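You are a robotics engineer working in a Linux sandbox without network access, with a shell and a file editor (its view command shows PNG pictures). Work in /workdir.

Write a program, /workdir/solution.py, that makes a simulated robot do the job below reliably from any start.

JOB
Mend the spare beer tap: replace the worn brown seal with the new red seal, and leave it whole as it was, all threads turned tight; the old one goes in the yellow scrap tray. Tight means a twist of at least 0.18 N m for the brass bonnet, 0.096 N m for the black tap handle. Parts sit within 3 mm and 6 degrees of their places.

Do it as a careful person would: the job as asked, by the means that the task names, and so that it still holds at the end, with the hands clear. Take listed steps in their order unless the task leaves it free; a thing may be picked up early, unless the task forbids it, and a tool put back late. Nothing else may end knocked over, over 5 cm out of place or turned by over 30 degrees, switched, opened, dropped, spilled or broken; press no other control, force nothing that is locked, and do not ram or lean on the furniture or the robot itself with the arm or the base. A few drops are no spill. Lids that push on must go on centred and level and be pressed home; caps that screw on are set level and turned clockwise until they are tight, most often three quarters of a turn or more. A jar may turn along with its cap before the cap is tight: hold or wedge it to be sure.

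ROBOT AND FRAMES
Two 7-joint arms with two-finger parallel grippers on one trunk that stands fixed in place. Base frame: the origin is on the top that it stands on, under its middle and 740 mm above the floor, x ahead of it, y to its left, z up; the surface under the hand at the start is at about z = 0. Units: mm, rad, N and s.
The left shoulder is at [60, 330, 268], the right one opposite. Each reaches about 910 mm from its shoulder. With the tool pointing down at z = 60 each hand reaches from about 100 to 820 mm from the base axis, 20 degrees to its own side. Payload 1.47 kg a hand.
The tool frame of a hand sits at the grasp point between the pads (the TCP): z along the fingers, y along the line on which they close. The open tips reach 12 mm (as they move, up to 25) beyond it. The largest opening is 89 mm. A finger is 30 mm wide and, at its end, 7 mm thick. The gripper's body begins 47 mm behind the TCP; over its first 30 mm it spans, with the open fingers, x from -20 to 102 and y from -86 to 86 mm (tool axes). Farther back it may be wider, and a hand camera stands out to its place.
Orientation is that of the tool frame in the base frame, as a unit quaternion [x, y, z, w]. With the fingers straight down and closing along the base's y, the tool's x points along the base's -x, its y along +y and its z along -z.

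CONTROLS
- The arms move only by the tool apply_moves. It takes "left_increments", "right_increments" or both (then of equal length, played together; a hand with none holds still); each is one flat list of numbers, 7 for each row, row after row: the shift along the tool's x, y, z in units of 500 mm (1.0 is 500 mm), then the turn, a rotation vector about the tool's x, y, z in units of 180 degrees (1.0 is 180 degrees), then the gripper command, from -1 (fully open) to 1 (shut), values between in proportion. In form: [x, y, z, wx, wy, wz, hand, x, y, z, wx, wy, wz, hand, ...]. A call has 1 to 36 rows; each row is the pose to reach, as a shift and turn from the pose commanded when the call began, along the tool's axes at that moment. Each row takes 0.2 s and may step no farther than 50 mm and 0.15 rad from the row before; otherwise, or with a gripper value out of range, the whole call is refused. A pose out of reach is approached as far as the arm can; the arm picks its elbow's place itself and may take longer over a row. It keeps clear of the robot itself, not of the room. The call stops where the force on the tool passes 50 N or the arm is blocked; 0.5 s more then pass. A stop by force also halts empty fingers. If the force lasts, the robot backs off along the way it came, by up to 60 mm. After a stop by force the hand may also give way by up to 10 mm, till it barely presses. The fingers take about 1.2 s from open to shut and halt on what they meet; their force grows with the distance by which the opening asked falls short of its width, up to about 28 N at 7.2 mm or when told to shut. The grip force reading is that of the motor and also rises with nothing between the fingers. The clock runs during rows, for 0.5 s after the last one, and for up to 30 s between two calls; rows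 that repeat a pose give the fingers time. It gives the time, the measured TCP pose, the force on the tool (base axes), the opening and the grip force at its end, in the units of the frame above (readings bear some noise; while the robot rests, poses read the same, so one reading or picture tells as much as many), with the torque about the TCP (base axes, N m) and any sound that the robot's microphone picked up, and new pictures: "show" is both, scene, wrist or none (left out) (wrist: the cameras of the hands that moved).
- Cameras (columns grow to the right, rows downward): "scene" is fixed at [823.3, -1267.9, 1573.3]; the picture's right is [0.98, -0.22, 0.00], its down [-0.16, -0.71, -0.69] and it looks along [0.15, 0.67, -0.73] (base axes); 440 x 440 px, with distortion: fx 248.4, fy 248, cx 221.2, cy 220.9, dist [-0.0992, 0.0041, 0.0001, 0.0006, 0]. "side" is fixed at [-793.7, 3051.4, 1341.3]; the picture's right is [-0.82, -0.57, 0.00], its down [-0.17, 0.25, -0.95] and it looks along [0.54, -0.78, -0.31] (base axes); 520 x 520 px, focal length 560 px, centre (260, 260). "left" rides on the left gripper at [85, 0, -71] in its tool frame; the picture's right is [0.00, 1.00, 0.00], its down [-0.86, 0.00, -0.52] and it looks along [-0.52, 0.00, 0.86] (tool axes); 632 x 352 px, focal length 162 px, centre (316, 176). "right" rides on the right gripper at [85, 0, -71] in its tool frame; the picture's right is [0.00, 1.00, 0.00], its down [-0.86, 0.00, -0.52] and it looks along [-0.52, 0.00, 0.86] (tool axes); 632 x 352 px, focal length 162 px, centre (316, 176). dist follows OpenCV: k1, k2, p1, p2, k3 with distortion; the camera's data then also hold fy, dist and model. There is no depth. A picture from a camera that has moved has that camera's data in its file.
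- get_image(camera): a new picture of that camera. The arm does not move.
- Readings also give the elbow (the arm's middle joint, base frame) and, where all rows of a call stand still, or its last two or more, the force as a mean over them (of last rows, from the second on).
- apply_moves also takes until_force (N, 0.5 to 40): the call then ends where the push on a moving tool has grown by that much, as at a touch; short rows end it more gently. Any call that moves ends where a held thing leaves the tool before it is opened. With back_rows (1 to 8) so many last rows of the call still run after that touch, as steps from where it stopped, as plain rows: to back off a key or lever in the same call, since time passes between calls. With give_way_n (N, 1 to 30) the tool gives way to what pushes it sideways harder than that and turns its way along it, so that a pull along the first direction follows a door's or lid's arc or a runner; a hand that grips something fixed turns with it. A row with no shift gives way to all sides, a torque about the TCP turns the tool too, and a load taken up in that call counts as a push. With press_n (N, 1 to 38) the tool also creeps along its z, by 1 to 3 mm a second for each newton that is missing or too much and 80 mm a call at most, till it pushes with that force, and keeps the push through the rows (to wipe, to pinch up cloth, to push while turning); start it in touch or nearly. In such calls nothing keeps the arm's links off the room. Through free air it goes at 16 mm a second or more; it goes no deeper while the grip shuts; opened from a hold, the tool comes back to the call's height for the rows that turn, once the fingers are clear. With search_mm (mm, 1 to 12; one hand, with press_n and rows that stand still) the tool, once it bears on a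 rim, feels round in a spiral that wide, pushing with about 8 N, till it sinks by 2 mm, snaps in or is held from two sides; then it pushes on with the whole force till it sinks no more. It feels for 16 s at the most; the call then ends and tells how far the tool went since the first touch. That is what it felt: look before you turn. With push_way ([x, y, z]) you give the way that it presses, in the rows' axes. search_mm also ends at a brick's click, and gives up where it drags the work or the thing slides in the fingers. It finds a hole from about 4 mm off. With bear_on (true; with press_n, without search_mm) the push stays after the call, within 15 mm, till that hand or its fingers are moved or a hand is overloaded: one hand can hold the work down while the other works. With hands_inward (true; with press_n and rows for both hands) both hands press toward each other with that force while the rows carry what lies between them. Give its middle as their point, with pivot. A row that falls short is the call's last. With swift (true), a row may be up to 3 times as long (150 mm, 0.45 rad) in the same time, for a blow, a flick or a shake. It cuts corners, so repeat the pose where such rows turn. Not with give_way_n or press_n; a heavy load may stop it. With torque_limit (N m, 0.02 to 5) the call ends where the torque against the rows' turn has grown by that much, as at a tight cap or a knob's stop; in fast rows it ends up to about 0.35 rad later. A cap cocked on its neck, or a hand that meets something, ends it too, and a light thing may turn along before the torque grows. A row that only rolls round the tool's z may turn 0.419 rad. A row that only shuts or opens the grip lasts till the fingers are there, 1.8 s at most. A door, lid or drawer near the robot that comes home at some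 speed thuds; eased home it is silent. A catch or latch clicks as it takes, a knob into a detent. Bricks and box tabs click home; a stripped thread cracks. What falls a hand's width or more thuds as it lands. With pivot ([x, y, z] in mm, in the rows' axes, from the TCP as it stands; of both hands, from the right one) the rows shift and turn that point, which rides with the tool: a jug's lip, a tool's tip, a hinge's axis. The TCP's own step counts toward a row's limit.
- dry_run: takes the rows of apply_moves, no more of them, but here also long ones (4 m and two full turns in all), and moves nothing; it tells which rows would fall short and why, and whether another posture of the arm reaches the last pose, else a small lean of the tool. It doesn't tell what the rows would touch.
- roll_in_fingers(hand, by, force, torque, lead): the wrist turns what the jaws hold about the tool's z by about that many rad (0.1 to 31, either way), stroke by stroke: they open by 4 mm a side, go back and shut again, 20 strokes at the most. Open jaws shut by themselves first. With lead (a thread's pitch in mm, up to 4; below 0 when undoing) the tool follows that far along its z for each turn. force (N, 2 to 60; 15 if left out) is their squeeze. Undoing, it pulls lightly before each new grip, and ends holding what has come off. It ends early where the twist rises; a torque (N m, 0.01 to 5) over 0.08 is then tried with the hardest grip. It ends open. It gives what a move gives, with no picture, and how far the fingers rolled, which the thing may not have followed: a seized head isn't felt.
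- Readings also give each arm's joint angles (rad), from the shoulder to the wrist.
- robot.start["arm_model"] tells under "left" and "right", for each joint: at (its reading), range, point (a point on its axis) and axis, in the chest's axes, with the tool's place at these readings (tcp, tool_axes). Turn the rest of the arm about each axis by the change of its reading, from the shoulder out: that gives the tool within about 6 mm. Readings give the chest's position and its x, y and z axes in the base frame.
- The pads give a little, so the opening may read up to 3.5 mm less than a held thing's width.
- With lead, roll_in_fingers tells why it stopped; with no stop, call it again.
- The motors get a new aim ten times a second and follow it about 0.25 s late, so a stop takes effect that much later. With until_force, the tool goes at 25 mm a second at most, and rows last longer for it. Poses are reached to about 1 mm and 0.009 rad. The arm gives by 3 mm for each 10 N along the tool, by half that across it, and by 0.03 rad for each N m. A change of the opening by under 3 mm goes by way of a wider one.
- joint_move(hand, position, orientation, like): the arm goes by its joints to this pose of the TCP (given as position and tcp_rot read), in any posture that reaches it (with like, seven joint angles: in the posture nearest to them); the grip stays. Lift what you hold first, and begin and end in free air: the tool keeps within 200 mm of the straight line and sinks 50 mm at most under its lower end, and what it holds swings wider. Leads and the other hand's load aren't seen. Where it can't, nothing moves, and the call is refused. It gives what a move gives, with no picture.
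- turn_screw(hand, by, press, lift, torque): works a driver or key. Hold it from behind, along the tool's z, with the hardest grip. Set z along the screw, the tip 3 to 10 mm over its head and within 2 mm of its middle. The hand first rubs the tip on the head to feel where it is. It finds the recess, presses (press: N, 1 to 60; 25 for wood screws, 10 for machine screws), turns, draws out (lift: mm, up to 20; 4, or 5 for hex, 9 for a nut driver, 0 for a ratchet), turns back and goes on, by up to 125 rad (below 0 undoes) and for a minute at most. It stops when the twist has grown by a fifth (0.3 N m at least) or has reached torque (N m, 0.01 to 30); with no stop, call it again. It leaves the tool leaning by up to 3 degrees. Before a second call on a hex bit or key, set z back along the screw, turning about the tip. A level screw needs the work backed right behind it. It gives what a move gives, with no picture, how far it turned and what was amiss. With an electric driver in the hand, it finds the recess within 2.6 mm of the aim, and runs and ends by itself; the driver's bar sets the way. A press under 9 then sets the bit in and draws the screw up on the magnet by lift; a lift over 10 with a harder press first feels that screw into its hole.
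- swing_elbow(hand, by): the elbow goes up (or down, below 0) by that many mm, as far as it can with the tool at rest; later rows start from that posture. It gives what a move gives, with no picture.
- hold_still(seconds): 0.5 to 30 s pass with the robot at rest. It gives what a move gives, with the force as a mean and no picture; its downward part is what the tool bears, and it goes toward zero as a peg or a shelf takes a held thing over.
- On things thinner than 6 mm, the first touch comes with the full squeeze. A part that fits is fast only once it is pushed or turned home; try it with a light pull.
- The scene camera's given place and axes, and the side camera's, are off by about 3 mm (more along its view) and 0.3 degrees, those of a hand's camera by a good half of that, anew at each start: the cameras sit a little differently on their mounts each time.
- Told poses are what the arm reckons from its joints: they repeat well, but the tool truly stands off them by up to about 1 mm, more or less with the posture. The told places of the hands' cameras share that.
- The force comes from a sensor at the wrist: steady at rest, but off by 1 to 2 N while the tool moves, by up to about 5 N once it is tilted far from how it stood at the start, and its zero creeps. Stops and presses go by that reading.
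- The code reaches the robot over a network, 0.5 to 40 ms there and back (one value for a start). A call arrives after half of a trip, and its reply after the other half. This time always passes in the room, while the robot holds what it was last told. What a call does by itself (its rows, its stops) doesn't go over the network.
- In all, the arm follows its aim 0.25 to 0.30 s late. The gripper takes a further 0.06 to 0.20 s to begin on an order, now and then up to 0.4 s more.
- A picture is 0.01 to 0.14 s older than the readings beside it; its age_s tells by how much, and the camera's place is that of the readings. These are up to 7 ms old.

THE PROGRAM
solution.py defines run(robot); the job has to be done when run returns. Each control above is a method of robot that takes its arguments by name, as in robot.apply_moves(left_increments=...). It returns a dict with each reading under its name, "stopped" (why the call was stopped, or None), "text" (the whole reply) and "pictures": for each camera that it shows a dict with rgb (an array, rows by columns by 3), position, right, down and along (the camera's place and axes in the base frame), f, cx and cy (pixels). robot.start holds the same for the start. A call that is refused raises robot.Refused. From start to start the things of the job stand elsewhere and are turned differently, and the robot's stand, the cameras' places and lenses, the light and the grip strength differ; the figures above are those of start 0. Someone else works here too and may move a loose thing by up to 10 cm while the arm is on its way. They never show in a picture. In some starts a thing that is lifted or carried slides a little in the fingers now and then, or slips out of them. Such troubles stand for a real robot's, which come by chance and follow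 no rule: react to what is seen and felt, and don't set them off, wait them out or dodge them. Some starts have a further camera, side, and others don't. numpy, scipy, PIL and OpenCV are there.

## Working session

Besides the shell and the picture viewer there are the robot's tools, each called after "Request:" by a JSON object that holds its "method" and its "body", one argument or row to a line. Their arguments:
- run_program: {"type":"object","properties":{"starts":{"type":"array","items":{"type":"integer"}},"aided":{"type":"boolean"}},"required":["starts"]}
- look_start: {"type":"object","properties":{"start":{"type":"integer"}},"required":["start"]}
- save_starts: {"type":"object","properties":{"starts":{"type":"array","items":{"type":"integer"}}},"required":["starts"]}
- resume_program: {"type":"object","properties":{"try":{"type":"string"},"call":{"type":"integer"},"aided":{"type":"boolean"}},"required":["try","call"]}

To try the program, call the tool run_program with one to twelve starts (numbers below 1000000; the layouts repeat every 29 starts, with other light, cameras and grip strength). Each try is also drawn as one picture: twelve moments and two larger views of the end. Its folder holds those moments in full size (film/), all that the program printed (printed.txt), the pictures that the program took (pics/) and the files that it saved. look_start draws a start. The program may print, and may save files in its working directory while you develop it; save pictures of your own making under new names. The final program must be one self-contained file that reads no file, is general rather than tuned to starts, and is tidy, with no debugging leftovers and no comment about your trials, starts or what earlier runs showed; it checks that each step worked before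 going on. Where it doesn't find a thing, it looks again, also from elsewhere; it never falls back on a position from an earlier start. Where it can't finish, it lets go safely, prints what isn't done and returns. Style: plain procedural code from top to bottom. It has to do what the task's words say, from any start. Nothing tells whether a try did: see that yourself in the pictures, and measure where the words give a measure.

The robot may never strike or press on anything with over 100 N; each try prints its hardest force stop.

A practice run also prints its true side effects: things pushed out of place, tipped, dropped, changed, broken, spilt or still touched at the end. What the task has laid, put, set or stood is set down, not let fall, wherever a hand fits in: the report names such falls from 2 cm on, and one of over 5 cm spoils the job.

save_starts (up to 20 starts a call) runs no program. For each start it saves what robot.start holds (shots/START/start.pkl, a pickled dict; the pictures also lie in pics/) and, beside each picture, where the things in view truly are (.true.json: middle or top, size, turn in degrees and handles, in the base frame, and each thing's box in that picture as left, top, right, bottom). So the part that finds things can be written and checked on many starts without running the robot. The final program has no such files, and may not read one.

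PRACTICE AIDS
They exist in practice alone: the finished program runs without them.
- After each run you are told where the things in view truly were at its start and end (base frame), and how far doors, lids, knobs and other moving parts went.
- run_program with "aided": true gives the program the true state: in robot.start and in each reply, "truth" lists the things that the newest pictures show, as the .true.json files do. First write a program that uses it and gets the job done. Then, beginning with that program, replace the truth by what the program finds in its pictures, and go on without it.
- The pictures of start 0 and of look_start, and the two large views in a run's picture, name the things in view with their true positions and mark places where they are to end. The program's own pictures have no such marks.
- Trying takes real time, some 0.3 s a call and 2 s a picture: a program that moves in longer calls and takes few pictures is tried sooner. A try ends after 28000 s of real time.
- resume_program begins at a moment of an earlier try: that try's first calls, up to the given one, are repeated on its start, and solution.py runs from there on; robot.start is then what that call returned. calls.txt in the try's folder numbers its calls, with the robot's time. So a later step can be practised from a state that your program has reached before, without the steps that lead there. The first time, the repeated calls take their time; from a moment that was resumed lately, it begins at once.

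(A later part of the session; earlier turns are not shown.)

```bash
cd /workdir && cat src/50_find.py; cat dev/mk.sh dev/trace.py dev/off.py dev/ed.py
```

```text
# ---------------------------------------------------------------- finding things

def spot_tap(views, around, span, step):
    """The place where the views best show a slim black handle over a brass bonnet, and how well (up to 1)."""
    ticks = [np.arange(-reach, reach + step, step) for reach in span]
    places = np.array(np.meshgrid(*ticks, [0.0])).reshape(3, -1).T + at_height(around, 0)
    total, seen = np.zeros(len(places)), np.zeros(len(places))
    for view in views:
        black, brass = coloured_like(view, "black"), coloured_like(view, "bonnet")
        brass = ndimage.binary_closing(brass, iterations=2)
        toward = at_height(view.position, 0) - places
        toward /= np.linalg.norm(toward, axis=1, keepdims=True) + 1e-9
        beside = np.cross(toward, UP)

        def share(mask, offsets):
            return np.mean([marked(mask, project(view, places + front * toward + side * beside + height * UP))
                            for front, side, height in offsets], axis=0)

        handle = [(0, side, height) for side in (-9, 0, 9) for height in (195, 210, 225)] + [(-7, 0, 230)]
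        air = [(0, side, height) for side in (-22, 22) for height in (210, 228)] + [(-22, 0, 238)]
        bonnet = [(14, 0, 108), (14, 0, 118), (10, 10, 114), (10, -10, 114), (2, 14, 114), (2, -14, 114)]
        visible = share(view.free, handle + bonnet) > 0.9
        total += visible * (0.6 * share(black, handle) + 0.4 * share(brass, bonnet) - 0.4 * share(black, air))
        seen += visible
    score = total / np.maximum(seen, 2)
    return places[score >= score.max() - 0.03].mean(axis=0)[:2] if step < 2 else places[score.argmax(), :2], score.max()


def spot_column(views):
    """The direction from the tap's stem to its dark column."""
    ways = compass(180)
    tops = at_height(job.axis, 108) + 65 * ways[:, None] + 17 * ways[None, ::15]
    score = sum(marked(coloured_like(view, "black"), project(view, tops)).mean(axis=1) for view in views)
    way = ways[score > 0.9 * score.max()].mean(axis=0)[:2]
    return way / np.linalg.norm(way)


def look_round(hand, place):
    """Views from high over a place, with the hand turned to several sides."""
    return [look(hand) for turn in (-2.3, -0.8, 0.8, 2.3)
            if travel(hand, at_height(place, 310), pointing(easy_yaw(hand, place) + turn))]


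def lookouts(near):
    """(hand, place) from which to search the table, the nearest to this place first."""
    places = [np.array([x, y]) for x in (220.0, 400.0) for y in np.arange(-600.0, 601.0, 200.0)]
    return [(nearer_hand(place), place) for place in sorted(places, key=lambda place: apart(place, near))]


def strain(hand, place):
    """How far a place lies outside the ring in which a hand works with ease."""
    distance = apart(place, shoulder(hand))
    return max(0, 265 - distance, distance - 610) + 0.03 * abs(distance - 430)


def nearer_hand(place):
    return min(HANDS, key=lambda hand: strain(hand, place))


def find_tap():
    """Find the tap and map the table round it. Returns the views taken."""
    views = [make_view(hand, job.reading["pictures"][hand]) if hand in job.reading["pictures"] else look(hand)
             for hand in HANDS]
    elsewhere = lookouts((measured("left")[0] + measured("right")[0]) / 2)
    while True:
        guess, score = spot_tap(views, (350, 0), (250, 750), 5)
        if score > 0.25:
            job.hand = nearer_hand(guess)
            close = look_round(job.hand, guess)
            views += close
            job.axis, score = spot_tap(close, guess, (45, 45), 1)
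            if score > 0.6:
                break
        if not elsewhere:
            raise Unfinished("the tap was not found")
        views += look_round(*elsewhere.pop(0))
    job.to_column = spot_column(close)
    for view in views:
        add_to_map(view)
    return views[::-1]


def spot_tray(views):
    """The middle of the yellow tray's floor and the directions of its sides, if a view shows the whole tray."""
    found = [(16, None)]
    for view in views:
        mask = ndimage.binary_closing(ndimage.binary_opening(coloured_like(view, "tray")), iterations=2)
        in_sight = ndimage.binary_erosion(view.free, iterations=4)
        for outline in cv2.findContours(mask.astype(np.uint8), cv2.RETR_EXTERNAL, cv2.CHAIN_APPROX_NONE)[0]:
            rim = on_plane(view, outline[:, 0], TRAY_SIZE[2] - 4)[:, :2].astype(np.float32)
            if cv2.contourArea(rim) > 0.55 * TRAY_SIZE[0] * TRAY_SIZE[1] and marked(in_sight, outline).all():
                middle, sides, angle = cv2.minAreaRect(rim)
                turn = Rotation.from_euler("z", angle + 90 * (sides[1] > sides[0]), degrees=True)
                tray = SimpleNamespace(middle=at_height(middle, TRAY_FLOOR), axes=turn.as_matrix()[:2, :2].T)
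                found.append((np.abs(np.sort(sides)[::-1] - TRAY_SIZE[:2]).max(), tray))
    return min(found, key=first)[1]


def ground_share(view, place, radii, *grounds):
    """The share of circles round a place that is coloured like one of these grounds, of what is in sight."""
    pixels = project(view, np.concatenate([place + radius * compass(36) for radius in radii]))
    bare = np.any([marked(coloured_like(view, ground), pixels) for ground in grounds], axis=0)
    return bare.sum() / max(marked(view.free, pixels).sum(), 1)


def stances(view, part, pixel, room=None):
    """The poses in which a part may rest with its waist at a pixel: upright and, if it fell, on its side.

    With room, those are left out that lie in or behind something that was there before.
    """
    shape = PARTS[part]
    choices = [(shape["waist"], [UP])] + [(shape["width"] / 2, compass(48))] * (part in job.dropped)
    for height, upwards in choices:
        floor = floor_under(on_plane(view, pixel, height))
        waist = on_plane(view, pixel, floor + height)
        sight = np.linspace(on_plane(view, pixel, floor + max(height, 10)), view.position, 80)
        if room is None or room(np.r_[sight, [at_height(waist, floor + 10)]]).min() > 2:
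            yield from (Pose(waist - shape["waist"] * upward, upward) for upward in upwards)


def patches(view, part):
    """The pixels over the table that lie amid a patch of a part's colour and roughly its width."""
    mask = ndimage.binary_fill_holes(coloured_like(view, part))
    inset = cv2.GaussianBlur(cv2.distanceTransform(mask.astype(np.uint8), cv2.DIST_L2, 5), (0, 0), 1)
    peaks = (inset > 1) & (inset == ndimage.maximum_filter(inset, 9))
    pixels = np.argwhere(peaks)[:, ::-1]
    places = on_plane(view, pixels, PARTS[part]["width"] / 2)
    sizes = 2 * inset[peaks] * ((places - view.position) @ view.axes[2]) / view.focal[0] / PARTS[part]["width"]
    return pixels[(sizes > 0.3) & (sizes < 2) & (places[:, 0] > 30) & (places[:, 0] < 680)
                  & (apart(places, view.position) < 1.4 * view.position[2])]


def spot_part(views, part):
    """The pose in which the views best show a part on the table, or None. Its last known place is favoured."""
    last, room = waist_of(part, job.places[part]), room_finder(part)
    found = []
    for view in views:
        choices = [stances(view, part, pixel, None if part == "new seal" else room) for pixel in patches(view, part)]
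        if part not in job.missing and marked(view.free, project(view, last)):
            choices.append(stances(view, part, project(view, last)))
        for poses in choices:
            fits = [best_fit(colour_match, view, part, pose, 12, (2, 0.7)) for pose in poses]
            if not fits:
                continue
            score, pose = max(fits, key=first)
            place = at_height(waist_of(part, pose), 0)
            trust = score - 0.08 * len(misses_at(part, place))
            ground = ground_share(view, place, (28, 40), "table", "tray")
            if trust > PARTS[part]["likeness"] and ground > 0.2:
                merit = trust + 0.2 * ground - 0.1 * np.log1p(apart(place, last) / 50)
                found.append((merit, view, [pose for share, pose in fits if share > score - 0.1]))
    if not found:
        return None
    _, view, poses = max(found, key=first)
    fits = [best_fit(edge_match, view, part, pose, 3.5, (0.5, 0.1)) for pose in poses]
    return max(fits, key=lambda fit: fit[0] * (1 + 0.08 * fit[1].upward[2]))[1]


def misses_at(part, place):
    """The orientations in which a hand has come to this place for a part in vain."""
    return [rotation for name, where, rotation in job.misses if name == part and apart(where, place) < 25]


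def search(name, spot, near, views=()):
    """Apply spot to the views, then to new ones from over a place and from elsewhere, till it finds the thing."""
    found = spot(views)
    for hand, place in [(job.hand, near), *lookouts(near)[:10]]:
        if found is None:
            found = spot(look_round(hand, place))
    if found is None:
        raise Unfinished(f"the {name} was not found")
    return found


def find_part(part, views=()):
    job.places[part] = search(part, lambda views: spot_part(views, part), job.places[part].foot, views)
    job.missing.discard(part)


def survey():
    """Find the tap, the tray and the new seal, and choose the hand that reaches them best."""
    views = find_tap()
    job.tray = search("scrap tray", spot_tray, job.axis, views)
    job.places["new seal"] = Pose(at_height(job.axis, 0), UP)
    find_part("new seal", views)
    places = [job.axis] * 3 + [job.tray.middle, job.places["new seal"].foot]
    job.hand = min(HANDS, key=lambda hand: sum(strain(hand, place) for place in places))


#!/bin/bash
cd /workdir
case $1 in
 aid) cat src/*.py dev/aid.py dev/trace.py > solution.py;;
 dev) cat src/*.py $2 dev/trace.py > solution.py;;
 final) cat src/*.py > solution.py;;
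esac
python3 -c "import ast;ast.parse(open('solution.py').read())" && wc -l solution.py


# ======== development wrapper ========
import sys as _sys, pickle as _pk, time as _time
_NAMES={'new red seal':'new seal','worn brown seal':'worn seal','white lever washer':'washer','brass bonnet':'bonnet','black tap handle':'handle','scrap tray':'tray'}
_D={'n':0,'truth':{},'pics':[]}
def _where():
    f=_sys._getframe(2);names=[];part=None
    while f and f.f_code.co_name!='run':
        names.append(f.f_code.co_name)
        if part is None and isinstance(f.f_locals.get('part'),str):part=f.f_locals['part']
        f=f.f_back
    if part is None and job.load: part=job.load.part
    return [n for n in names[::-1] if n not in('move','carry','persist','check_outcome','rise','move_to_height','<listcomp>','<lambda>','<genexpr>')],part
class _Spy:
    def __init__(s,r): s._r=r;s.start=r.start;s.Refused=r.Refused;s.log=open('trace.txt','w')
    def __getattr__(s,name):
        fn=getattr(s._r,name)
        def w(**k):
            names,part=_where();tag=f"{part}:{'/'.join(names[-3:])}"
            try: r=fn(**k)
            except s.Refused as e:
                print('  REFUSED',name,tag,str(e)[:200],file=s.log,flush=True);raise
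            _D['n']+=1
            h=k.get('hand') or k.get('camera') or ('left' if 'left_increments' in k else 'right' if 'right_increments' in k else _D.get('h','right'));_D['h']=h
            if name=='get_image':
                T={_NAMES[t['name']]:t for t in r.get('truth') or [] if t['name'] in _NAMES};_D['truth'].update(T)
                p=dict(r['pictures'][h]);p['rgb']=cv2.imencode('.png',p['rgb'])[1]
                _pk.dump(dict(n=_D['n'],names=names,part=part,hand=h,pic=p,truth=T,reading={a:b for a,b in job.reading.items() if a not in('pictures','truth','arm_model')},held=job.load and job.load.part,axis=getattr(job,'axis',None),places={k:v.foot for k,v in job.places.items()},ups={k:v.upward for k,v in job.places.items()},tray=getattr(job,'tray',None) and vars(job.tray),shift=job.camera_shifts.get(h)),s.__dict__.setdefault('pf',None) or s.__dict__.__setitem__('pf',open('views.pkl','wb')) or s.pf);s.pf.flush()
                t=T.get(part);extra=''
                if t:
                    P,R=measured(h);extra=f"true {t['centre']} yaw {t['yaw']} tilt {t['tilt']} in tool {np.round(R.inv().apply(np.array(t['centre'])-P),1)}"
                print(_D['n'],'PIC',h[0],tag,extra,file=s.log,flush=True)
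            elif name=='dry_run': print(_D['n'],'DRY',tag,r['text'][:150].replace('\n',' | '),file=s.log,flush=True)
            else:
                e=(Rotation.from_quat(r[h+'_tcp_rot'])*Rotation.from_quat([0,1,0,0]).inv()).as_euler('xyz',degrees=True)
                ex=[x for x in r['text'].split('\n') if not x.startswith(('time','left_','right_','chest','head pan','left joints','right joints','stop'))]
                st=(r['stopped'] or '');st='TOUCH' if 'as much as was asked' in st else 'TORQUE' if 'torque grew' in st else st
                print(_D['n'],r['time'],h[0],tag,r[h+'_position'],f"e {e[1]:.1f} {e[2]:.1f}",'F',r[h+'_wrist_force'],'Mz',r[h+'_moment'][2],'op',r[h+'_opening'],r[h+'_finger_force'],st,ex or '',file=s.log,flush=True)
            return r
        return w
_run=run
def run(robot):
    np.set_printoptions(suppress=True,precision=2)
    spy=_Spy(robot);_D['spy']=spy
    import builtins
    def _p(*a,**k):
        builtins.print(*a,**k)
        if 'file' not in k: builtins.print('#####',*a,file=spy.log,flush=True)
    globals()['print']=_p
    t=_time.process_time()
    _sp=spot_part
    def _spot(views,part):
        P=_sp(views,part);t=_D['truth'].get(part)
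        print('   SPOT',part,None if P is None else (P.foot+P.upward*PARTS[part]['height']/2,P.upward),'true',t and (t['centre'],t['tilt']),file=spy.log,flush=True);return P
    globals()['spot_part']=_spot
    _run(spy)
    print('shifts',job.camera_shifts,'axis',job.axis,file=spy.log)
    print('cpu',round(_time.process_time()-t),file=spy.log,flush=True)
import sys,glob,pickle,json,time,types
import numpy as np,cv2
sys.path.insert(0,'/workdir/dev')
from mont import mont
sol=types.ModuleType('sol')
exec(compile(''.join(open(f).read() for f in sorted(glob.glob('/workdir/src/*.py'))),'sol','exec'),sol.__dict__)
job=sol.job
np.set_printoptions(suppress=True,precision=2,linewidth=200)
def truth(s):
    th={}
    for f in glob.glob(f'/workdir/shots/{s}/pics/*.true.json'):
        for t in json.load(open(f))['things']: th[t['name']]=t
    return th
def start(s):
    st=pickle.load(open(f'/workdir/shots/{s}/start.pkl','rb'));sol.begin(types.SimpleNamespace(start=st));return st
def records(d):
    out=[]
    with open(d+'/views.pkl','rb') as f:
        while True:
            try: r=pickle.load(f)
            except Exception: break
            out.append(r)
    return out
def view_of(r):
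    job.reading=r['reading'];p=dict(r['pic']);p['rgb']=cv2.imdecode(p['rgb'],1);return sol.make_view(r['hand'],p)
def rundir(s,pat='01[23]'): return sorted(glob.glob(f'/workdir/runs/{pat}_start{s}'))[-1]
def mapped(s,pat='01[23]'):
    st=start(s%29);R=records(rundir(s,pat));V=[sol.make_view(h,st['pictures'][h]) for h in sol.HANDS]
    V+=[view_of(r) for r in R if 'find_tap' in r['names']]
    job.axis=np.array(truth(s%29)['brass bonnet']['centre'][:2]);job.to_column=np.array([1.,0]);job.hand=R[-1]['hand']
    for v in V: sol.add_to_map(v)
    return R,V
def mapim(z=3):
    im=cv2.applyColorMap((np.sqrt(job.heights/270)*255).astype(np.uint8),cv2.COLORMAP_TURBO)
    i,j=sol.cell_of(job.axis);im[i,j]=255
    for p in job.places.values(): im[sol.cell_of(p.foot)]=(255,0,255)
    j=max(j,100)
    return cv2.resize(im[:150,j-100:j+100,::-1][::-1,::-1].copy(),None,fx=z,fy=z,interpolation=0)
def draw(v,part,foot,up=None,size=(90,120),z=6):
    up=sol.UP if up is None else up
    c=np.rint(sol.project(v,foot+up*sol.PARTS[part]['height']/2)).astype(int);o=c-np.array(size)//2
    im=cv2.getRectSubPix(v.rgb,size,(float(o[0]+(size[0]-1)/2),float(o[1]+(size[1]-1)/2)));im=cv2.resize(im,None,fx=z,fy=z,interpolation=cv2.INTER_CUBIC)
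    for cu in sol.visible_edges(part,sol.Pose(foot,up),v.position):
        P=sol.project(v,cu)[::2];fr=sol.marked(v.free,P)
        for p,f in zip((P-o+.5)*z-.5,fr): cv2.circle(im,tuple(np.rint(p).astype(int).tolist()),1 if z>4 else 0,(0,255,0) if f else (0,120,255),-1)
    return im
def allruns(pat='01[234]_*'): return sorted(glob.glob('/workdir/runs/'+pat),key=lambda d:(d.split('_')[0],int(d.split('start')[1])))
def load(d):
    s=int(d.split('start')[1]);st=start(s%29);R=records(d)
    for r in R:
        if 'find_tap' in r['names']: view_of(r)
    return s,R

def surveyed(d):
    s=int(d.split('start')[1]);st=start(s%29);R=records(d)
    V=[sol.make_view(h,st['pictures'][h]) for h in sol.HANDS] if s<29 else []
    V+=[view_of(r) for r in R if 'find_tap' in r['names']];V=V[::-1]
    job.axis=np.array(truth(s%29)['brass bonnet']['centre'][:2]);job.to_column=np.array([1.,0]);job.hand=R[-1]['hand']
    for v in V: sol.add_to_map(v)
    job.tray=sol.spot_tray(V)
    return s,R,V
def sub(f,a,b,n=1):
    f='/workdir/src/'+f;s=open(f).read(); assert s.count(a)>=1,(f,a); open(f,'w').write(s.replace(a,b) if n==0 else s.replace(a,b,n))
def cut(f,a,b,new):
    f='/workdir/src/'+f;s=open(f).read(); i=s.index(a); j=s.index(b,i) if b else len(s); open(f,'w').write(s[:i]+new+s[j:])
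```

```bash
cd /workdir && ls runs | tail -8 && ls runs/016_start17 && cat runs/016_start17/printed.txt | head -40 && grep -n "#####\|stopped\|50 N\|REFUSED" runs/016_start17/trace.txt | cut -c1-220 | head -60
```

```text
014_start26
015_start17
016_start10
016_start14
016_start17
016_start21
016_start25
016_start8
calls.txt
film
film.png
pics
printed.txt
solution.py
trace.txt
views.pkl
right [ 0.55 -1.19  0.64  0.85  0.28] [ 0.06 -0.12  0.06  0.06 -0.27  0.02  0.12  0.06 -0.11 -0.02  0.09 -0.06
 -0.15 -0.07  0.41]
left [-0.11 -1.27 -0.44 -0.18 -0.32] [-0.01 -0.13 -0.04 -0.03 -0.13  0.44 -0.2   0.17  0.07 -0.07 -0.02 -0.4
  0.08 -0.06  0.19]
Trying again: the bonnet slipped out of the fingers.
Trying again: the new seal needs a better grip for the tap.
Trying again: stopped in row 3 (left hand): the force on the tool passed its limit at 50 N (the readings are from after the stop); the commanded pose is now the measured one.
Trying again: stopped in row 3 (left hand): the force on the tool passed its limit at 50 N (the readings are from after the stop); the commanded pose is now the measured one.
Trying again: stopped in row 2 (left hand): the force on the tool passed its limit at 50 N (the readings are from after the stop); the commanded pose is now the measured one.
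Trying again: the new seal slipped out of the fingers.
Trying again: stopped in row 3 (left hand): the force on the tool passed its limit at 50 N (the readings are from after the stop); the commanded pose is now the measured one.
Trying again: the new seal needs a better grip for the tap.
Trying again: the handle does not go down the stem.
Stopped, because there is no free spot for the handle. Not done: screw the handle tight; check that the worn seal is in the scrap tray.
The hands are not clear, because there is no free spot for the handle.
87:##### right [ 0.55 -1.19  0.64  0.85  0.28] [ 0.06 -0.12  0.06  0.06 -0.27  0.02  0.12  0.06 -0.11 -0.02  0.09 -0.06
105:##### left [-0.11 -1.27 -0.44 -0.18 -0.32] [-0.01 -0.13 -0.04 -0.03 -0.13  0.44 -0.2   0.17  0.07 -0.07 -0.02 -0.4
139:##### Trying again: the bonnet slipped out of the fingers.
258:##### Trying again: the new seal needs a better grip for the tap.
259:242 440.8 l new seal:travel/swing_to/withdraw [278.2, -199.5, 54.7] e -42.4 -43.3 F [1.1, 0.7, -0.6] Mz 0.03 op 17.7 27.6 stopped in row 3 (left hand): the force on the tool passed its limit at 50 N (the readings are
261:##### Trying again: stopped in row 3 (left hand): the force on the tool passed its limit at 50 N (the readings are from after the stop); the commanded pose is now the measured one.
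262:244 443.7 l new seal:travel/swing_to/withdraw [278.1, -199.1, 55.3] e -41.3 -42.2 F [0.3, 1.6, -1.1] Mz 0.14 op 17.2 28.1 stopped in row 3 (left hand): the force on the tool passed its limit at 50 N (the readings are
264:##### Trying again: stopped in row 3 (left hand): the force on the tool passed its limit at 50 N (the readings are from after the stop); the commanded pose is now the measured one.
265:246 446.6 l new seal:travel/swing_to/withdraw [278.2, -199.0, 55.8] e -40.4 -40.9 F [0.5, 1.8, -0.9] Mz 0.06 op 16.4 28.6 stopped in row 2 (left hand): the force on the tool passed its limit at 50 N (the readings are
267:##### Trying again: stopped in row 2 (left hand): the force on the tool passed its limit at 50 N (the readings are from after the stop); the commanded pose is now the measured one.
268:248 449.5 l new seal:travel/swing_to/withdraw [277.2, -197.9, 59.0] e -38.6 -40.7 F [0.1, 2.2, -2.6] Mz 0.18 op 16.1 28.0 stopped in row 3 (left hand): the force on the tool passed its limit at 50 N (the readings are
270:##### Trying again: the new seal slipped out of the fingers.
272:251 453.2 l None:free_hands/withdraw [274.3, -193.8, 89.6] e -37.9 -40.9 F [-0.8, 1.1, 0.5] Mz 0.04 op 29.6 0.3 stopped in row 3 (left hand): the force on the tool passed its limit at 50 N (the readings are from afte
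274:##### Trying again: stopped in row 3 (left hand): the force on the tool passed its limit at 50 N (the readings are from after the stop); the commanded pose is now the measured one.
329:##### Trying again: the new seal needs a better grip for the tap.
552:##### Trying again: the handle does not go down the stem.
744:##### Stopped, because there is no free spot for the handle. Not done: screw the handle tight; check that the worn seal is in the scrap tray.
907:##### The hands are not clear, because there is no free spot for the handle.
```

```bash
cd /workdir && sed -n 236,262p runs/016_start17/trace.txt | cut -c1-200; sed -n 274,335p runs/016_start17/trace.txt | cut -c1-170
```

```text
223 408.3 l worn seal:lay_in_tray/set_down/lower_load [144.6, -76.3, 30.5] e 0.1 150.1 F [0.4, 0.2, 0.3] Mz 0.02 op 22.4 27.9 TOUCH 
224 409.4 l worn seal:set_down/release/set_jaws [144.5, -76.3, 30.4] e 0.1 150.1 F [0.2, 0.4, 0.2] Mz 0.02 op 35.1 0.0  
225 411.1 l worn seal:lay_in_tray/set_down [144.1, -75.9, 86.1] e 0.1 150.1 F [0.2, 0.4, -0.2] Mz 0.01 op 35.1 0.0  
226 PIC l worn seal:lay_in_tray/check_standing/look true [145.0, -76.0, 8.0] yaw -118.0 tilt 0 in tool [ 0.6 -0.5 78.1]
   SPOT worn seal (array([143.89, -76.2 ,   8.  ]), array([0., 0., 1.])) true ([145.0, -76.0, 8.0], 0)
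227 413.2 l None:free_hands/withdraw [144.5, -75.9, 134.8] e 0.1 150.1 F [0.2, 0.4, 0.1] Mz 0.02 op 35.1 0.0  
228 414.9 l None:free_hands/withdraw [144.3, -76.5, 290.1] e 0.1 150.0 F [0.2, -0.1, 0.3] Mz 0.01 op 35.1 0.1  
229 418.2 l new seal:pick_up/come_near/set_jaws [144.5, -76.6, 289.8] e 0.1 150.1 F [0.4, 0.2, 0.1] Mz 0.01 op 35.1 0.1  
230 422.1 l new seal:approach/travel/swing_to [248.7, -177.5, 289.4] e -42.9 -44.8 F [-0.3, 0.2, -0.2] Mz 0.02 op 35.1 0.1  
231 DRY new seal:come_near/approach/in_reach every row is in reach
232 423.7 l new seal:pick_up/come_near/approach [249.0, -177.9, 149.9] e -43.0 -44.7 F [-0.1, 0.2, -0.1] Mz 0.01 op 35.1 0.0  
233 426.4 l new seal:pick_up/come_near/approach [248.4, -177.5, 95.7] e -42.9 -44.8 F [-0.1, 0.4, -0.1] Mz -0.01 op 35.1 0.2  
234 428.6 l new seal:pick_up/come_near/approach [263.5, -192.4, 74.1] e -42.9 -44.6 F [-0.2, 0.4, -0.3] Mz 0.0 op 35.1 0.1  
235 PIC l new seal:pick_up/look true [297.0, -228.0, 4.0] yaw -177.0 tilt 0 in tool [11.9 -1.6 84.6]
   SPOT new seal (array([ 296.83, -228.6 ,    4.  ]), array([0., 0., 1.])) true ([297.0, -228.0, 4.0], 0)
236 430.2 l new seal:pick_up [270.3, -202.4, 62.8] e -43.0 -44.8 F [-0.4, 0.4, -0.3] Mz 0.02 op 35.1 0.0  
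237 PIC l new seal:pick_up/look true [297.0, -228.0, 4.0] yaw -177.0 tilt 0 in tool [13.   0.9 68.2]
   SPOT new seal (array([ 296.54, -228.42,    4.  ]), array([0., 0., 1.])) true ([297.0, -228.0, 4.0], 0)
238 431.2 l new seal:pick_up [270.2, -202.2, 62.8] e -42.9 -44.6 F [-0.3, 0.3, -0.3] Mz 0.02 op 35.1 0.2  
239 436.6 l new seal:pick_up [291.8, -223.9, 29.9] e -43.0 -44.8 F [-0.4, 0.2, -0.2] Mz 0.03 op 35.1 0.0  
240 437.9 l new seal:pick_up/shut_on/set_jaws [293.7, -222.0, 29.9] e -42.9 -44.6 F [1.2, 3.4, 0.7] Mz 0.02 op 22.4 28.0  
241 439.3 l new seal:pick_up [282.6, -205.9, 48.4] e -42.6 -44.5 F [6.1, 2.8, -5.1] Mz 0.06 op 22.4 27.9  
##### Trying again: the new seal needs a better grip for the tap.
242 440.8 l new seal:travel/swing_to/withdraw [278.2, -199.5, 54.7] e -42.4 -43.3 F [1.1, 0.7, -0.6] Mz 0.03 op 17.7 27.6 stopped in row 3 (left hand): the force on the tool passed its limit at 50 N (
243 442.3 l new seal:travel/swing_to/withdraw [278.2, -199.5, 54.7] e -42.4 -43.3 F [1.1, 0.9, -0.8] Mz -0.01 op 17.7 28.1  
##### Trying again: stopped in row 3 (left hand): the force on the tool passed its limit at 50 N (the readings are from after the stop); the commanded pose is now the measured one.
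244 443.7 l new seal:travel/swing_to/withdraw [278.1, -199.1, 55.3] e -41.3 -42.2 F [0.3, 1.6, -1.1] Mz 0.14 op 17.2 28.1 stopped in row 3 (left hand): the force on the tool passed its limit at 50 N (
##### Trying again: stopped in row 3 (left hand): the force on the tool passed its limit at 50 N (the readings are from after the stop); the commanded pose is now the mea
253 456.7 l None:free_hands/withdraw [272.6, -193.4, 289.6] e -38.0 -41.1 F [0.1, 0.1, 0.0] Mz 0.0 op 29.6 0.1  
254 457.6 l new seal:regain_from_stem/lower_round/set_jaws [272.7, -193.4, 288.6] e -38.0 -41.1 F [-0.5, -0.1, -0.2] Mz 0.06 op 34.8 0.1  
255 460.8 l new seal:go_over_tap/travel/swing_to [329.4, -211.0, 289.5] e -0.3 116.5 F [0.0, 0.0, 0.5] Mz 0.01 op 34.8 0.1  
256 462.3 l new seal:regain_from_stem/lower_round/go_over_tap [329.6, -210.9, 289.5] e -0.1 179.1 F [-0.1, 0.1, 0.2] Mz 0.02 op 34.8 0.0  
257 463.9 l new seal:regain_from_stem/lower_round/go_over_tap [329.3, -210.5, 195.7] e -0.1 179.0 F [-0.2, 0.0, 0.5] Mz 0.01 op 34.8 0.1  
258 466.2 l new seal:regain_from_stem/lower_round [329.1, -211.1, 164.0] e -0.1 179.0 F [0.0, 0.0, 0.5] Mz 0.02 op 34.8 0.0  
259 467.8 l new seal:regain_from_stem/shut_on/set_jaws [329.2, -210.2, 163.9] e -0.1 179.0 F [-0.5, 2.8, 1.0] Mz 0.02 op 7.5 28.0  
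260 468.9 l new seal:regain_from_stem/release/set_jaws [328.9, -210.9, 164.8] e -0.2 179.0 F [0.3, 0.1, 0.3] Mz 0.02 op 20.3 0.0  
261 470.6 l new seal:regain_from_stem/lower_round/withdraw [329.1, -210.9, 290.2] e 0.0 179.0 F [0.0, 0.2, 0.3] Mz 0.01 op 20.3 0.0  
262 471.5 l new seal:regain_from_stem/lower_round/set_jaws [329.1, -210.9, 290.2] e 0.0 179.0 F [0.1, 0.0, 0.3] Mz 0.01 op 35.1 0.1  
263 473.4 l new seal:go_over_tap/travel/swing_to [329.0, -210.7, 289.8] e 0.1 116.2 F [-0.2, 0.2, 0.5] Mz 0.01 op 35.1 0.1  
264 474.8 l new seal:regain_from_stem/lower_round/go_over_tap [330.0, -210.5, 289.9] e 0.0 179.2 F [-0.1, 0.0, 0.6] Mz 0.02 op 35.1 0.1  
265 476.5 l new seal:regain_from_stem/lower_round/go_over_tap [329.4, -210.4, 180.7] e -0.0 179.0 F [0.2, 0.1, 0.4] Mz 0.01 op 35.1 0.0  
266 478.9 l new seal:regain_from_stem/lower_round [329.3, -210.9, 149.2] e -0.0 179.0 F [0.0, 0.1, 0.4] Mz 0.02 op 35.1 0.1  
267 480.2 l new seal:regain_from_stem/shut_on/set_jaws [329.7, -210.0, 149.2] e -0.0 179.0 F [-0.8, 2.7, 1.4] Mz 0.01 op 9.9 27.7  
268 481.4 l new seal:regain_from_stem/release/set_jaws [329.4, -211.2, 149.1] e -0.0 179.0 F [0.2, -0.1, 0.3] Mz 0.02 op 22.9 0.1  
269 482.9 l new seal:regain_from_stem/lower_round/withdraw [329.1, -210.8, 289.3] e -0.0 179.0 F [-0.1, -0.1, 0.4] Mz 0.02 op 22.9 0.0  
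270 484.1 l new seal:regain_from_stem/lower_round/set_jaws [329.4, -211.0, 290.2] e -0.0 179.0 F [-0.1, 0.0, 0.5] Mz 0.02 op 34.8 0.1  
271 486.0 l new seal:go_over_tap/travel/swing_to [329.7, -210.6, 289.5] e 0.1 116.7 F [-0.2, 0.3, 0.5] Mz 0.01 op 34.8 0.1  
272 487.3 l new seal:regain_from_stem/lower_round/go_over_tap [329.6, -210.8, 289.5] e -0.0 179.2 F [-0.1, 0.2, 0.3] Mz 0.01 op 34.8 0.0  
273 489.1 l new seal:regain_from_stem/lower_round/go_over_tap [328.8, -211.2, 165.4] e -0.0 179.1 F [0.1, 0.0, 0.4] Mz 0.01 op 34.8 0.1  
274 491.4 l new seal:regain_from_stem/lower_round [329.1, -211.2, 134.7] e -0.0 179.1 F [0.0, 0.1, 0.6] Mz 0.02 op 34.8 0.1  
275 493.0 l new seal:regain_from_stem/shut_on/set_jaws [329.2, -210.0, 134.5] e -0.1 179.1 F [-0.6, 3.3, 1.3] Mz 0.02 op 9.9 28.7  
276 493.9 l new seal:regain_from_stem/release/set_jaws [329.0, -210.9, 134.5] e -0.2 179.1 F [0.2, -0.1, 0.4] Mz 0.01 op 22.9 0.1  
   SPOT new seal None true ([297.0, -228.0, 4.0], 0)
277 495.9 l new seal:travel/swing_to/withdraw [329.1, -210.5, 289.7] e 0.0 179.1 F [0.2, 0.0, 0.4] Mz 0.01 op 22.9 0.1  
278 500.3 l new seal:look_round/travel/swing_to [277.0, -197.9, 309.7] e 0.2 -19.5 F [0.1, 0.2, 0.3] Mz 0.02 op 22.9 0.1  
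279 PIC l new seal:search/look_round/look true [273.0, -216.0, 4.0] yaw -171.0 tilt 0 in tool [ -3.3 -17.  305.8]
280 502.8 l new seal:look_round/travel/swing_to [277.2, -198.4, 309.6] e 0.0 66.6 F [0.2, -0.1, 0.0] Mz 0.02 op 22.9 0.1  
281 PIC l new seal:search/look_round/look true [273.0, -216.0, 4.0] yaw -171.0 tilt 0 in tool [ 17.8  -3.1 305.6]
282 505.4 l new seal:look_round/travel/swing_to [277.1, -197.8, 310.1] e -0.1 158.2 F [0.2, 0.3, 0.3] Mz 0.01 op 22.9 0.0  
283 PIC l new seal:search/look_round/look true [273.0, -216.0, 4.0] yaw -171.0 tilt 0 in tool [  3.7  18.9 306.1]
284 507.8 l new seal:look_round/travel/swing_to [277.3, -198.0, 309.6] e 0.0 -115.8 F [0.1, 0.1, 0.3] Mz 0.01 op 22.9 0.1  
285 PIC l new seal:search/look_round/look true [273.0, -216.0, 4.0] yaw -171.0 tilt 0 in tool [-18.2   5.3 305.6]
   SPOT new seal (array([ 270.94, -216.24,    4.  ]), array([0., 0., 1.])) true ([273.0, -216.0, 4.0], 0)
286 512.0 l new seal:pick_up/come_near/set_jaws [277.3, -198.0, 309.5] e -0.0 -115.9 F [0.2, 0.4, 0.2] Mz 0.01 op 34.8 0.0  
287 517.1 l new seal:approach/travel/swing_to [242.3, -216.7, 290.3] e -19.9 -0.1 F [-0.4, 0.7, 0.0] Mz -0.01 op 34.8 0.0  
288 DRY new seal:come_near/approach/in_reach left hand would fall short: row 1, 2, 3, 4 (row 1: the arm would meet the other arm; short by 110.0 mm and 0.0 rad; another p
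289 517.9 l new seal:pick_up/come_near/set_jaws [242.4, -216.5, 290.3] e -19.9 -0.0 F [-0.1, 0.7, 0.2] Mz -0.01 op 34.8 0.0  
290 518.6 l new seal:pick_up/come_near/set_jaws [242.4, -216.5, 290.3] e -19.9 -0.0 F [-0.2, 0.5, 0.0] Mz -0.02 op 34.8 0.2  
291 523.4 l new seal:approach/travel/swing_to [188.0, -194.4, 289.7] e 55.6 165.1 F [-0.8, 0.7, -0.1] Mz -0.04 op 34.8 0.1  
292 DRY new seal:come_near/approach/in_reach every row is in reach
293 524.9 l new seal:pick_up/come_near/approach [188.1, -194.2, 149.5] e 55.7 165.1 F [-0.8, 0.8, -0.5] Mz -0.05 op 34.8 0.0  
294 528.5 l new seal:pick_up/come_near/approach [188.3, -194.0, 78.6] e 55.6 165.1 F [-0.8, 1.1, -0.1] Mz -0.08 op 34.8 0.1  
295 530.4 l new seal:pick_up/come_near/approach [211.7, -200.0, 61.8] e 55.6 165.1 F [-1.2, 0.9, -0.2] Mz -0.05 op 34.8 0.2  
296 PIC l new seal:pick_up/look true [273.0, -216.0, 4.0] yaw -171.0 tilt 0 in tool [-11.8  -0.4  84.9]
   SPOT new seal (array([ 271.78, -215.77,    4.  ]), array([0., 0., 1.])) true ([273.0, -216.0, 4.0], 0)
297 532.2 l new seal:pick_up [224.5, -203.6, 53.1] e 55.6 165.1 F [-0.9, 0.7, -0.1] Mz -0.04 op 34.8 0.1  
298 PIC l new seal:pick_up/look true [273.0, -216.0, 4.0] yaw -171.0 tilt 0 in tool [-12.2  -0.6  69. ]
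   SPOT new seal (array([ 271.86, -216.  ,    4.  ]), array([0., 0., 1.])) true ([273.0, -216.0, 4.0], 0)
299 533.4 l new seal:pick_up [224.4, -203.6, 53.1] e 55.6 165.1 F [-0.9, 0.8, -0.1] Mz -0.04 op 34.8 0.1  
300 538.8 l new seal:pick_up [260.8, -213.1, 27.6] e 55.6 165.1 F [-0.9, 0.7, -0.2] Mz -0.04 op 34.8 0.0  
301 540.1 l new seal:pick_up/shut_on/set_jaws [262.6, -206.8, 27.4] e 55.9 165.5 F [-3.1, 14.0, 4.6] Mz 0.27 op 20.8 27.9  
302 541.5 l new seal:pick_up [236.6, -207.2, 45.0] e 55.6 165.0 F [-0.9, 1.0, -0.3] Mz -0.07 op 20.8 27.7  
##### Trying again: the new seal needs a better grip for the tap.
303 543.1 l new seal:travel/swing_to/withdraw [187.9, -193.9, 78.9] e 55.6 165.0 F [-1.1, 0.6, -0.6] Mz 0.0 op 20.8 28.1  
304 545.2 l new seal:travel/swing_to/withdraw [187.9, -193.6, 289.7] e 55.6 165.1 F [-1.1, 0.6, -0.4] Mz -0.03 op 20.8 28.0  
305 547.3 l new seal:approach/travel/swing_to [365.8, 26.4, 289.8] e 55.5 -165.5 F [-1.3, 1.1, -0.1] Mz -0.15 op 20.8 27.6  
306 DRY new seal:set_down/approach/in_reach every row is in reach
307 549.6 l new seal:stand_on_table/set_down/approach [366.8, 27.4, 150.1] e 55.8 -165.1 F [-1.4, 1.2, -0.2] Mz -0.16 op 20.8 28.0  
308 552.6 l new seal:stand_on_table/set_down/approach [366.8, 27.4, 93.8] e 55.8 -165.1 F [-1.4, 1.2, -0.1] Mz -0.17 op 20.8 27.9  
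```

View /workdir/runs/016_start17/film.png

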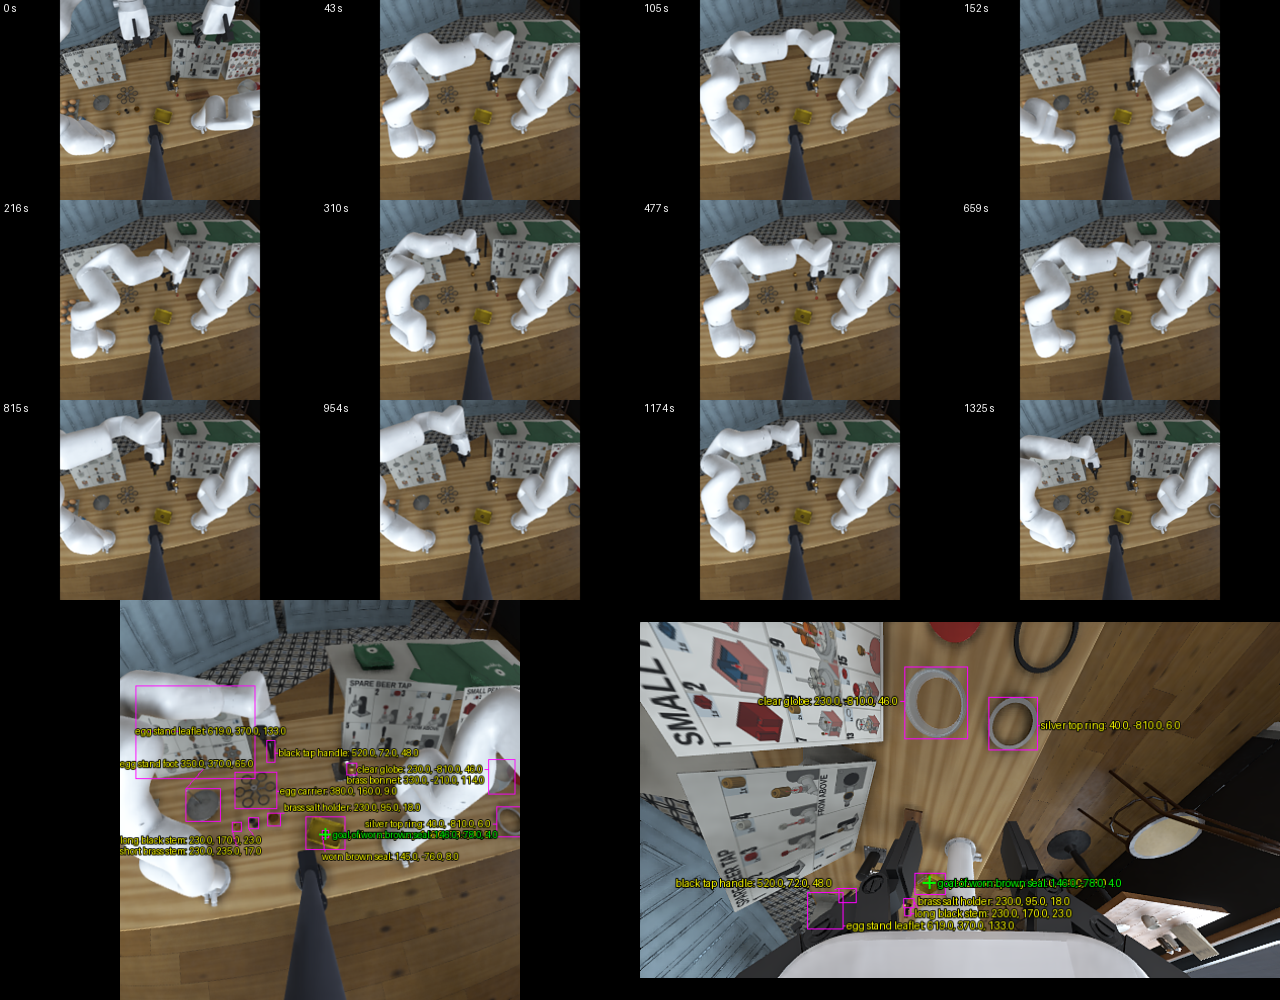

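```bash
cd /workdir && sed -n 505,575p runs/016_start17/trace.txt | cut -c1-170
```

```text
   SPOT handle (array([370.03, -71.77,  48.  ]), array([0., 0., 1.])) true ([371.0, -71.0, 48.0], 0)
470 804.0 l handle:pick_up [370.2, -71.9, 127.1] e 0.2 135.2 F [-0.4, -0.4, 0.2] Mz 0.03 op 40.0 0.0  
471 809.7 l handle:pick_up [369.7, -71.7, 78.1] e 0.2 135.2 F [-0.3, -0.3, 0.4] Mz 0.03 op 40.0 0.1  
472 811.1 l handle:pick_up/shut_on/set_jaws [369.7, -71.7, 78.2] e 0.2 135.2 F [-0.3, -0.3, 0.6] Mz 0.03 op 26.8 27.6  
473 812.4 l handle:pick_up [369.7, -71.2, 108.5] e 0.2 135.2 F [-0.3, -0.1, -0.8] Mz 0.02 op 26.8 27.7  
474 813.9 l handle:travel/swing_to/withdraw [368.8, -72.1, 168.4] e 0.2 135.2 F [-0.3, -0.1, -0.9] Mz 0.02 op 26.8 27.5  
475 815.5 l handle:travel/swing_to/withdraw [368.0, -71.7, 290.0] e 0.0 135.1 F [-0.4, -0.2, -1.1] Mz 0.02 op 26.8 27.5  
476 816.8 l handle:go_over_tap/travel/swing_to [329.0, -211.0, 289.8] e -0.1 116.4 F [-0.5, -0.1, -0.7] Mz 0.02 op 26.8 27.8  
477 819.1 l handle:put_on/go_over_tap [329.3, -210.7, 289.7] e 0.1 -101.3 F [-0.3, -0.9, -1.2] Mz 0.02 op 26.8 28.6  
478 820.4 l handle:put_on/go_over_tap [329.1, -210.4, 249.9] e -0.1 -101.0 F [-0.5, -0.6, -0.6] Mz 0.03 op 26.8 28.2  
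479 822.4 l handle:put_on [329.6, -210.0, 234.4] e 0.2 -100.9 F [0.1, 0.7, 0.2] Mz 0.03 op 26.8 27.4 TOUCH 
480 823.1 l handle:put_on/lower_onto_stem [329.4, -210.2, 234.8] e -0.0 -100.9 F [-0.2, 0.6, -0.3] Mz 0.03 op 26.8 28.1  
481 824.3 l handle:put_on/lower_onto_stem/lower_load [329.6, -209.8, 234.2] e 0.2 -100.9 F [0.0, 0.6, -0.1] Mz 0.03 op 26.8 27.7 TOUCH 
482 825.0 l handle:put_on/lower_onto_stem/lower_load [329.2, -210.7, 236.0] e -0.1 -100.9 F [-0.1, 0.0, -0.7] Mz 0.02 op 26.8 28.2  
483 826.3 l handle:put_on/lower_onto_stem/lower_load [329.5, -210.6, 235.3] e -0.1 -100.9 F [-0.2, -0.2, -0.7] Mz 0.02 op 26.8 28.2 TOUCH 
484 827.0 l handle:put_on/lower_onto_stem [329.6, -210.4, 236.8] e -0.1 -100.9 F [-0.4, -0.5, -0.9] Mz 0.02 op 26.8 28.2  
485 827.8 l handle:put_on/lower_onto_stem [328.9, -209.0, 236.3] e -0.1 -100.9 F [-0.4, -0.5, -0.8] Mz 0.03 op 26.8 27.8  
486 829.6 l handle:put_on/lower_onto_stem/lower_load [329.8, -209.3, 230.5] e 0.1 -100.9 F [0.1, -0.7, 0.3] Mz 0.03 op 26.8 28.1 TOUCH 
487 830.4 l handle:put_on/lower_onto_stem/lower_load [329.8, -209.3, 230.5] e 0.1 -100.9 F [0.5, -1.6, -4.0] Mz 0.03 op 26.8 28.0  
488 831.7 l handle:put_on/lower_onto_stem/lower_load [329.9, -209.7, 230.5] e -0.1 -100.9 F [-0.4, -0.4, 0.4] Mz 0.02 op 26.8 27.8 TOUCH 
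489 832.5 l handle:put_on/lower_onto_stem [329.6, -209.7, 232.4] e -0.1 -100.9 F [-0.4, -0.4, -0.7] Mz 0.02 op 26.8 27.6  
490 833.2 l handle:put_on/lower_onto_stem [329.7, -210.4, 231.7] e 0.4 -100.9 F [-0.5, 2.5, -0.4] Mz 0.02 op 26.8 27.8  
491 834.6 l handle:put_on/lower_onto_stem/lower_load [329.6, -211.4, 230.5] e 0.3 -100.9 F [-0.6, 0.2, 0.0] Mz 0.02 op 26.8 28.2 TOUCH 
492 835.3 l handle:put_on/lower_onto_stem/lower_load [329.1, -211.2, 231.8] e 0.2 -100.7 F [-1.0, 1.7, -0.7] Mz 0.02 op 26.8 27.9  
493 836.7 l handle:put_on/lower_onto_stem/lower_load [329.0, -211.0, 230.7] e 0.1 -100.7 F [-0.3, 0.3, 0.1] Mz 0.02 op 26.8 27.7 TOUCH 
494 837.4 l handle:put_on/lower_onto_stem [328.9, -211.4, 232.4] e 0.3 -100.7 F [-0.1, 1.6, -0.9] Mz 0.02 op 26.8 28.0  
495 838.2 l handle:put_on/lower_onto_stem [329.5, -210.9, 232.0] e -0.1 -100.9 F [-1.2, -0.1, -0.7] Mz 0.03 op 26.8 28.2  
496 839.5 l handle:put_on/lower_onto_stem/lower_load [329.6, -210.6, 230.7] e 0.0 -100.8 F [-1.6, -0.1, 0.2] Mz 0.02 op 26.8 27.8 TOUCH 
497 840.3 l handle:put_on/lower_onto_stem/lower_load [329.9, -211.0, 232.2] e -0.0 -100.8 F [-2.7, 0.4, -0.8] Mz 0.02 op 26.8 27.9  
498 841.5 l handle:put_on/lower_onto_stem/lower_load [329.5, -210.7, 230.8] e 0.0 -100.9 F [-1.4, -0.2, 0.2] Mz 0.03 op 26.8 27.8 TOUCH 
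499 842.3 l handle:put_on/lower_onto_stem [329.8, -210.8, 231.0] e -0.1 -100.9 F [-2.4, 0.0, -0.9] Mz 0.03 op 26.8 27.7  
500 843.0 l handle:put_on/lower_onto_stem [328.4, -210.2, 232.3] e -0.0 -100.7 F [0.4, -0.7, -0.5] Mz 0.01 op 26.8 27.6  
501 844.5 l handle:put_on/lower_onto_stem/lower_load [329.0, -210.4, 230.8] e -0.2 -100.9 F [0.7, -0.5, 0.5] Mz 0.01 op 26.8 28.2 TOUCH 
502 845.2 l handle:put_on/lower_onto_stem/lower_load [328.9, -210.2, 232.3] e -0.1 -100.9 F [1.8, -1.1, -0.9] Mz 0.03 op 26.8 27.8  
503 846.6 l handle:put_on/lower_onto_stem/lower_load [328.9, -210.4, 230.7] e 0.0 -100.9 F [1.3, -0.3, 0.5] Mz 0.03 op 26.8 27.7 TOUCH 
504 847.4 l handle:put_on/lower_onto_stem [328.5, -210.4, 232.0] e 0.0 -100.8 F [2.4, -1.0, -1.0] Mz 0.03 op 26.8 27.8  
505 848.1 l handle:put_on/lower_onto_stem [329.3, -208.9, 232.4] e -0.4 -100.9 F [-0.1, -1.8, -0.5] Mz 0.03 op 26.8 28.3  
506 849.6 l handle:put_on/lower_onto_stem/lower_load [329.6, -208.5, 230.5] e -0.5 -100.7 F [-0.2, -0.9, 0.8] Mz 0.03 op 26.8 28.0 TOUCH 
507 850.3 l handle:put_on/lower_onto_stem/lower_load [329.6, -208.7, 232.0] e -0.2 -100.9 F [0.1, -2.7, -0.8] Mz 0.03 op 26.8 28.1  
508 851.7 l handle:put_on/lower_onto_stem/lower_load [329.7, -208.6, 230.6] e -0.3 -100.9 F [-0.3, -0.8, 0.8] Mz 0.02 op 26.8 28.0 TOUCH 
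509 852.4 l handle:put_on/lower_onto_stem [329.5, -209.0, 232.7] e 0.1 -100.9 F [-0.5, -1.2, -0.3] Mz 0.02 op 26.8 28.0  
510 853.2 l handle:put_on/lower_onto_stem [329.4, -211.1, 231.2] e 0.8 -100.7 F [-0.1, 2.6, -0.6] Mz 0.0 op 26.8 27.7  
511 854.5 l handle:put_on/lower_onto_stem/lower_load [329.3, -212.0, 230.9] e 0.7 -100.8 F [-0.4, 0.1, 0.3] Mz 0.01 op 26.8 28.2 TOUCH 
512 855.2 l handle:put_on/lower_onto_stem/lower_load [328.7, -212.1, 232.7] e 0.3 -101.2 F [0.1, 1.6, -0.4] Mz 0.01 op 26.8 27.8  
513 856.6 l handle:put_on/lower_onto_stem/lower_load [328.7, -212.7, 230.9] e 0.3 -101.2 F [-0.1, 0.6, 0.2] Mz 0.02 op 26.8 27.9 TOUCH 
514 857.3 l handle:put_on/lower_onto_stem [328.4, -212.6, 232.8] e 0.2 -101.2 F [-0.2, -0.2, -0.6] Mz 0.02 op 26.8 28.2  
515 858.3 l handle:put_on/lower_onto_stem/lift_off_stem [328.6, -212.4, 236.8] e 0.2 -101.2 F [-0.3, -0.2, -0.9] Mz 0.02 op 26.8 27.8  
##### Trying again: the handle does not go down the stem.
516 859.7 l handle:travel/swing_to/withdraw [328.7, -213.2, 290.0] e 0.3 -101.2 F [-0.4, 0.0, -0.7] Mz 0.02 op 26.8 27.5  
517 863.2 l handle:approach/travel/swing_to [329.2, -70.3, 290.6] e 0.0 120.3 F [-0.1, -0.4, -0.5] Mz 0.02 op 26.8 28.3  
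518 DRY handle:set_down/approach/in_reach every row is in reach
519 864.5 l handle:stand_on_table/set_down/approach [329.2, -71.0, 181.6] e 0.0 120.3 F [-0.4, -0.4, -0.5] Mz 0.03 op 26.8 28.2  
520 865.3 l handle:stand_on_table/set_down/approach [329.0, -71.0, 181.7] e -0.1 120.3 F [-0.1, -0.1, -0.6] Mz 0.03 op 26.8 28.0  
521 867.8 l handle:stand_on_table/set_down/approach [329.2, -70.9, 136.7] e 0.1 119.7 F [-0.5, -0.3, -0.6] Mz 0.02 op 26.8 27.5  
522 PIC l handle:stand_on_table/set_down/look true [330.0, -71.0, 96.0] yaw -169.0 tilt 3 in tool [ 0.4 -0.5 40.7]
523 870.4 l handle:free_hands/stand_on_table/set_down [329.1, -70.9, 91.9] e 0.1 119.7 F [-0.5, -0.5, -0.4] Mz 0.03 op 26.8 28.3  
524 871.8 l handle:stand_on_table/set_down/lower_load [329.6, -70.8, 89.1] e 0.2 119.7 F [-0.3, -0.5, 0.4] Mz 0.02 op 26.8 28.2 TOUCH 
525 872.5 l handle:stand_on_table/set_down/lower_load [329.3, -70.5, 90.8] e 0.1 119.7 F [-0.2, -0.2, -0.7] Mz 0.03 op 26.8 27.8  
526 873.7 l handle:stand_on_table/set_down/lower_load [329.8, -71.1, 89.0] e 0.1 119.7 F [-0.2, -0.4, 0.4] Mz 0.02 op 26.8 28.2 TOUCH 
527 875.5 l handle:travel/swing_to/withdraw [329.1, -70.2, 182.1] e 0.1 119.7 F [-0.1, -0.4, -0.7] Mz 0.02 op 26.8 27.7  
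528 876.9 l handle:travel/swing_to/withdraw [328.5, -70.5, 289.8] e 0.1 119.7 F [-0.2, -0.4, -0.7] Mz 0.02 op 26.8 27.9  
529 877.8 l handle:approach/travel/swing_to [389.3, -70.5, 290.2] e -0.0 135.0 F [-0.3, -0.2, -0.4] Mz 0.03 op 26.8 27.8  
530 DRY handle:set_down/approach/in_reach every row is in reach
531 879.1 l handle:stand_on_table/set_down/approach [389.4, -71.0, 182.0] e -0.0 135.0 F [-0.3, -0.5, -0.4] Mz 0.02 op 26.8 28.1  
532 879.9 l handle:stand_on_table/set_down/approach [389.2, -70.7, 182.2] e -0.0 135.0 F [-0.5, -0.7, -0.5] Mz 0.03 op 26.8 27.5  
533 882.4 l handle:stand_on_table/set_down/approach [389.0, -70.5, 137.0] e -0.0 135.0 F [-0.4, -0.4, -0.4] Mz 0.02 op 26.8 27.5  
534 PIC l handle:stand_on_table/set_down/look true [390.0, -70.0, 96.0] yaw -154.0 tilt 2 in tool [ 0.4 -1.  41. ]
535 885.0 l handle:free_hands/stand_on_table/set_down [389.0, -70.7, 91.7] e -0.0 135.0 F [-0.4, -0.4, -0.4] Mz 0.03 op 26.8 28.4  
536 886.5 l handle:stand_on_table/set_down/lower_load [389.8, -71.3, 89.0] e -0.0 135.0 F [-0.3, -0.4, 0.5] Mz 0.03 op 26.8 27.8 TOUCH 
537 887.2 l handle:stand_on_table/set_down/lower_load [389.5, -70.9, 91.2] e -0.0 135.0 F [-0.3, -0.5, -0.7] Mz 0.03 op 26.8 27.9  
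538 888.5 l handle:stand_on_table/set_down/lower_load [389.5, -71.0, 89.0] e -0.0 135.0 F [-0.4, -0.5, 0.7] Mz 0.02 op 26.8 27.3 TOUCH 
```

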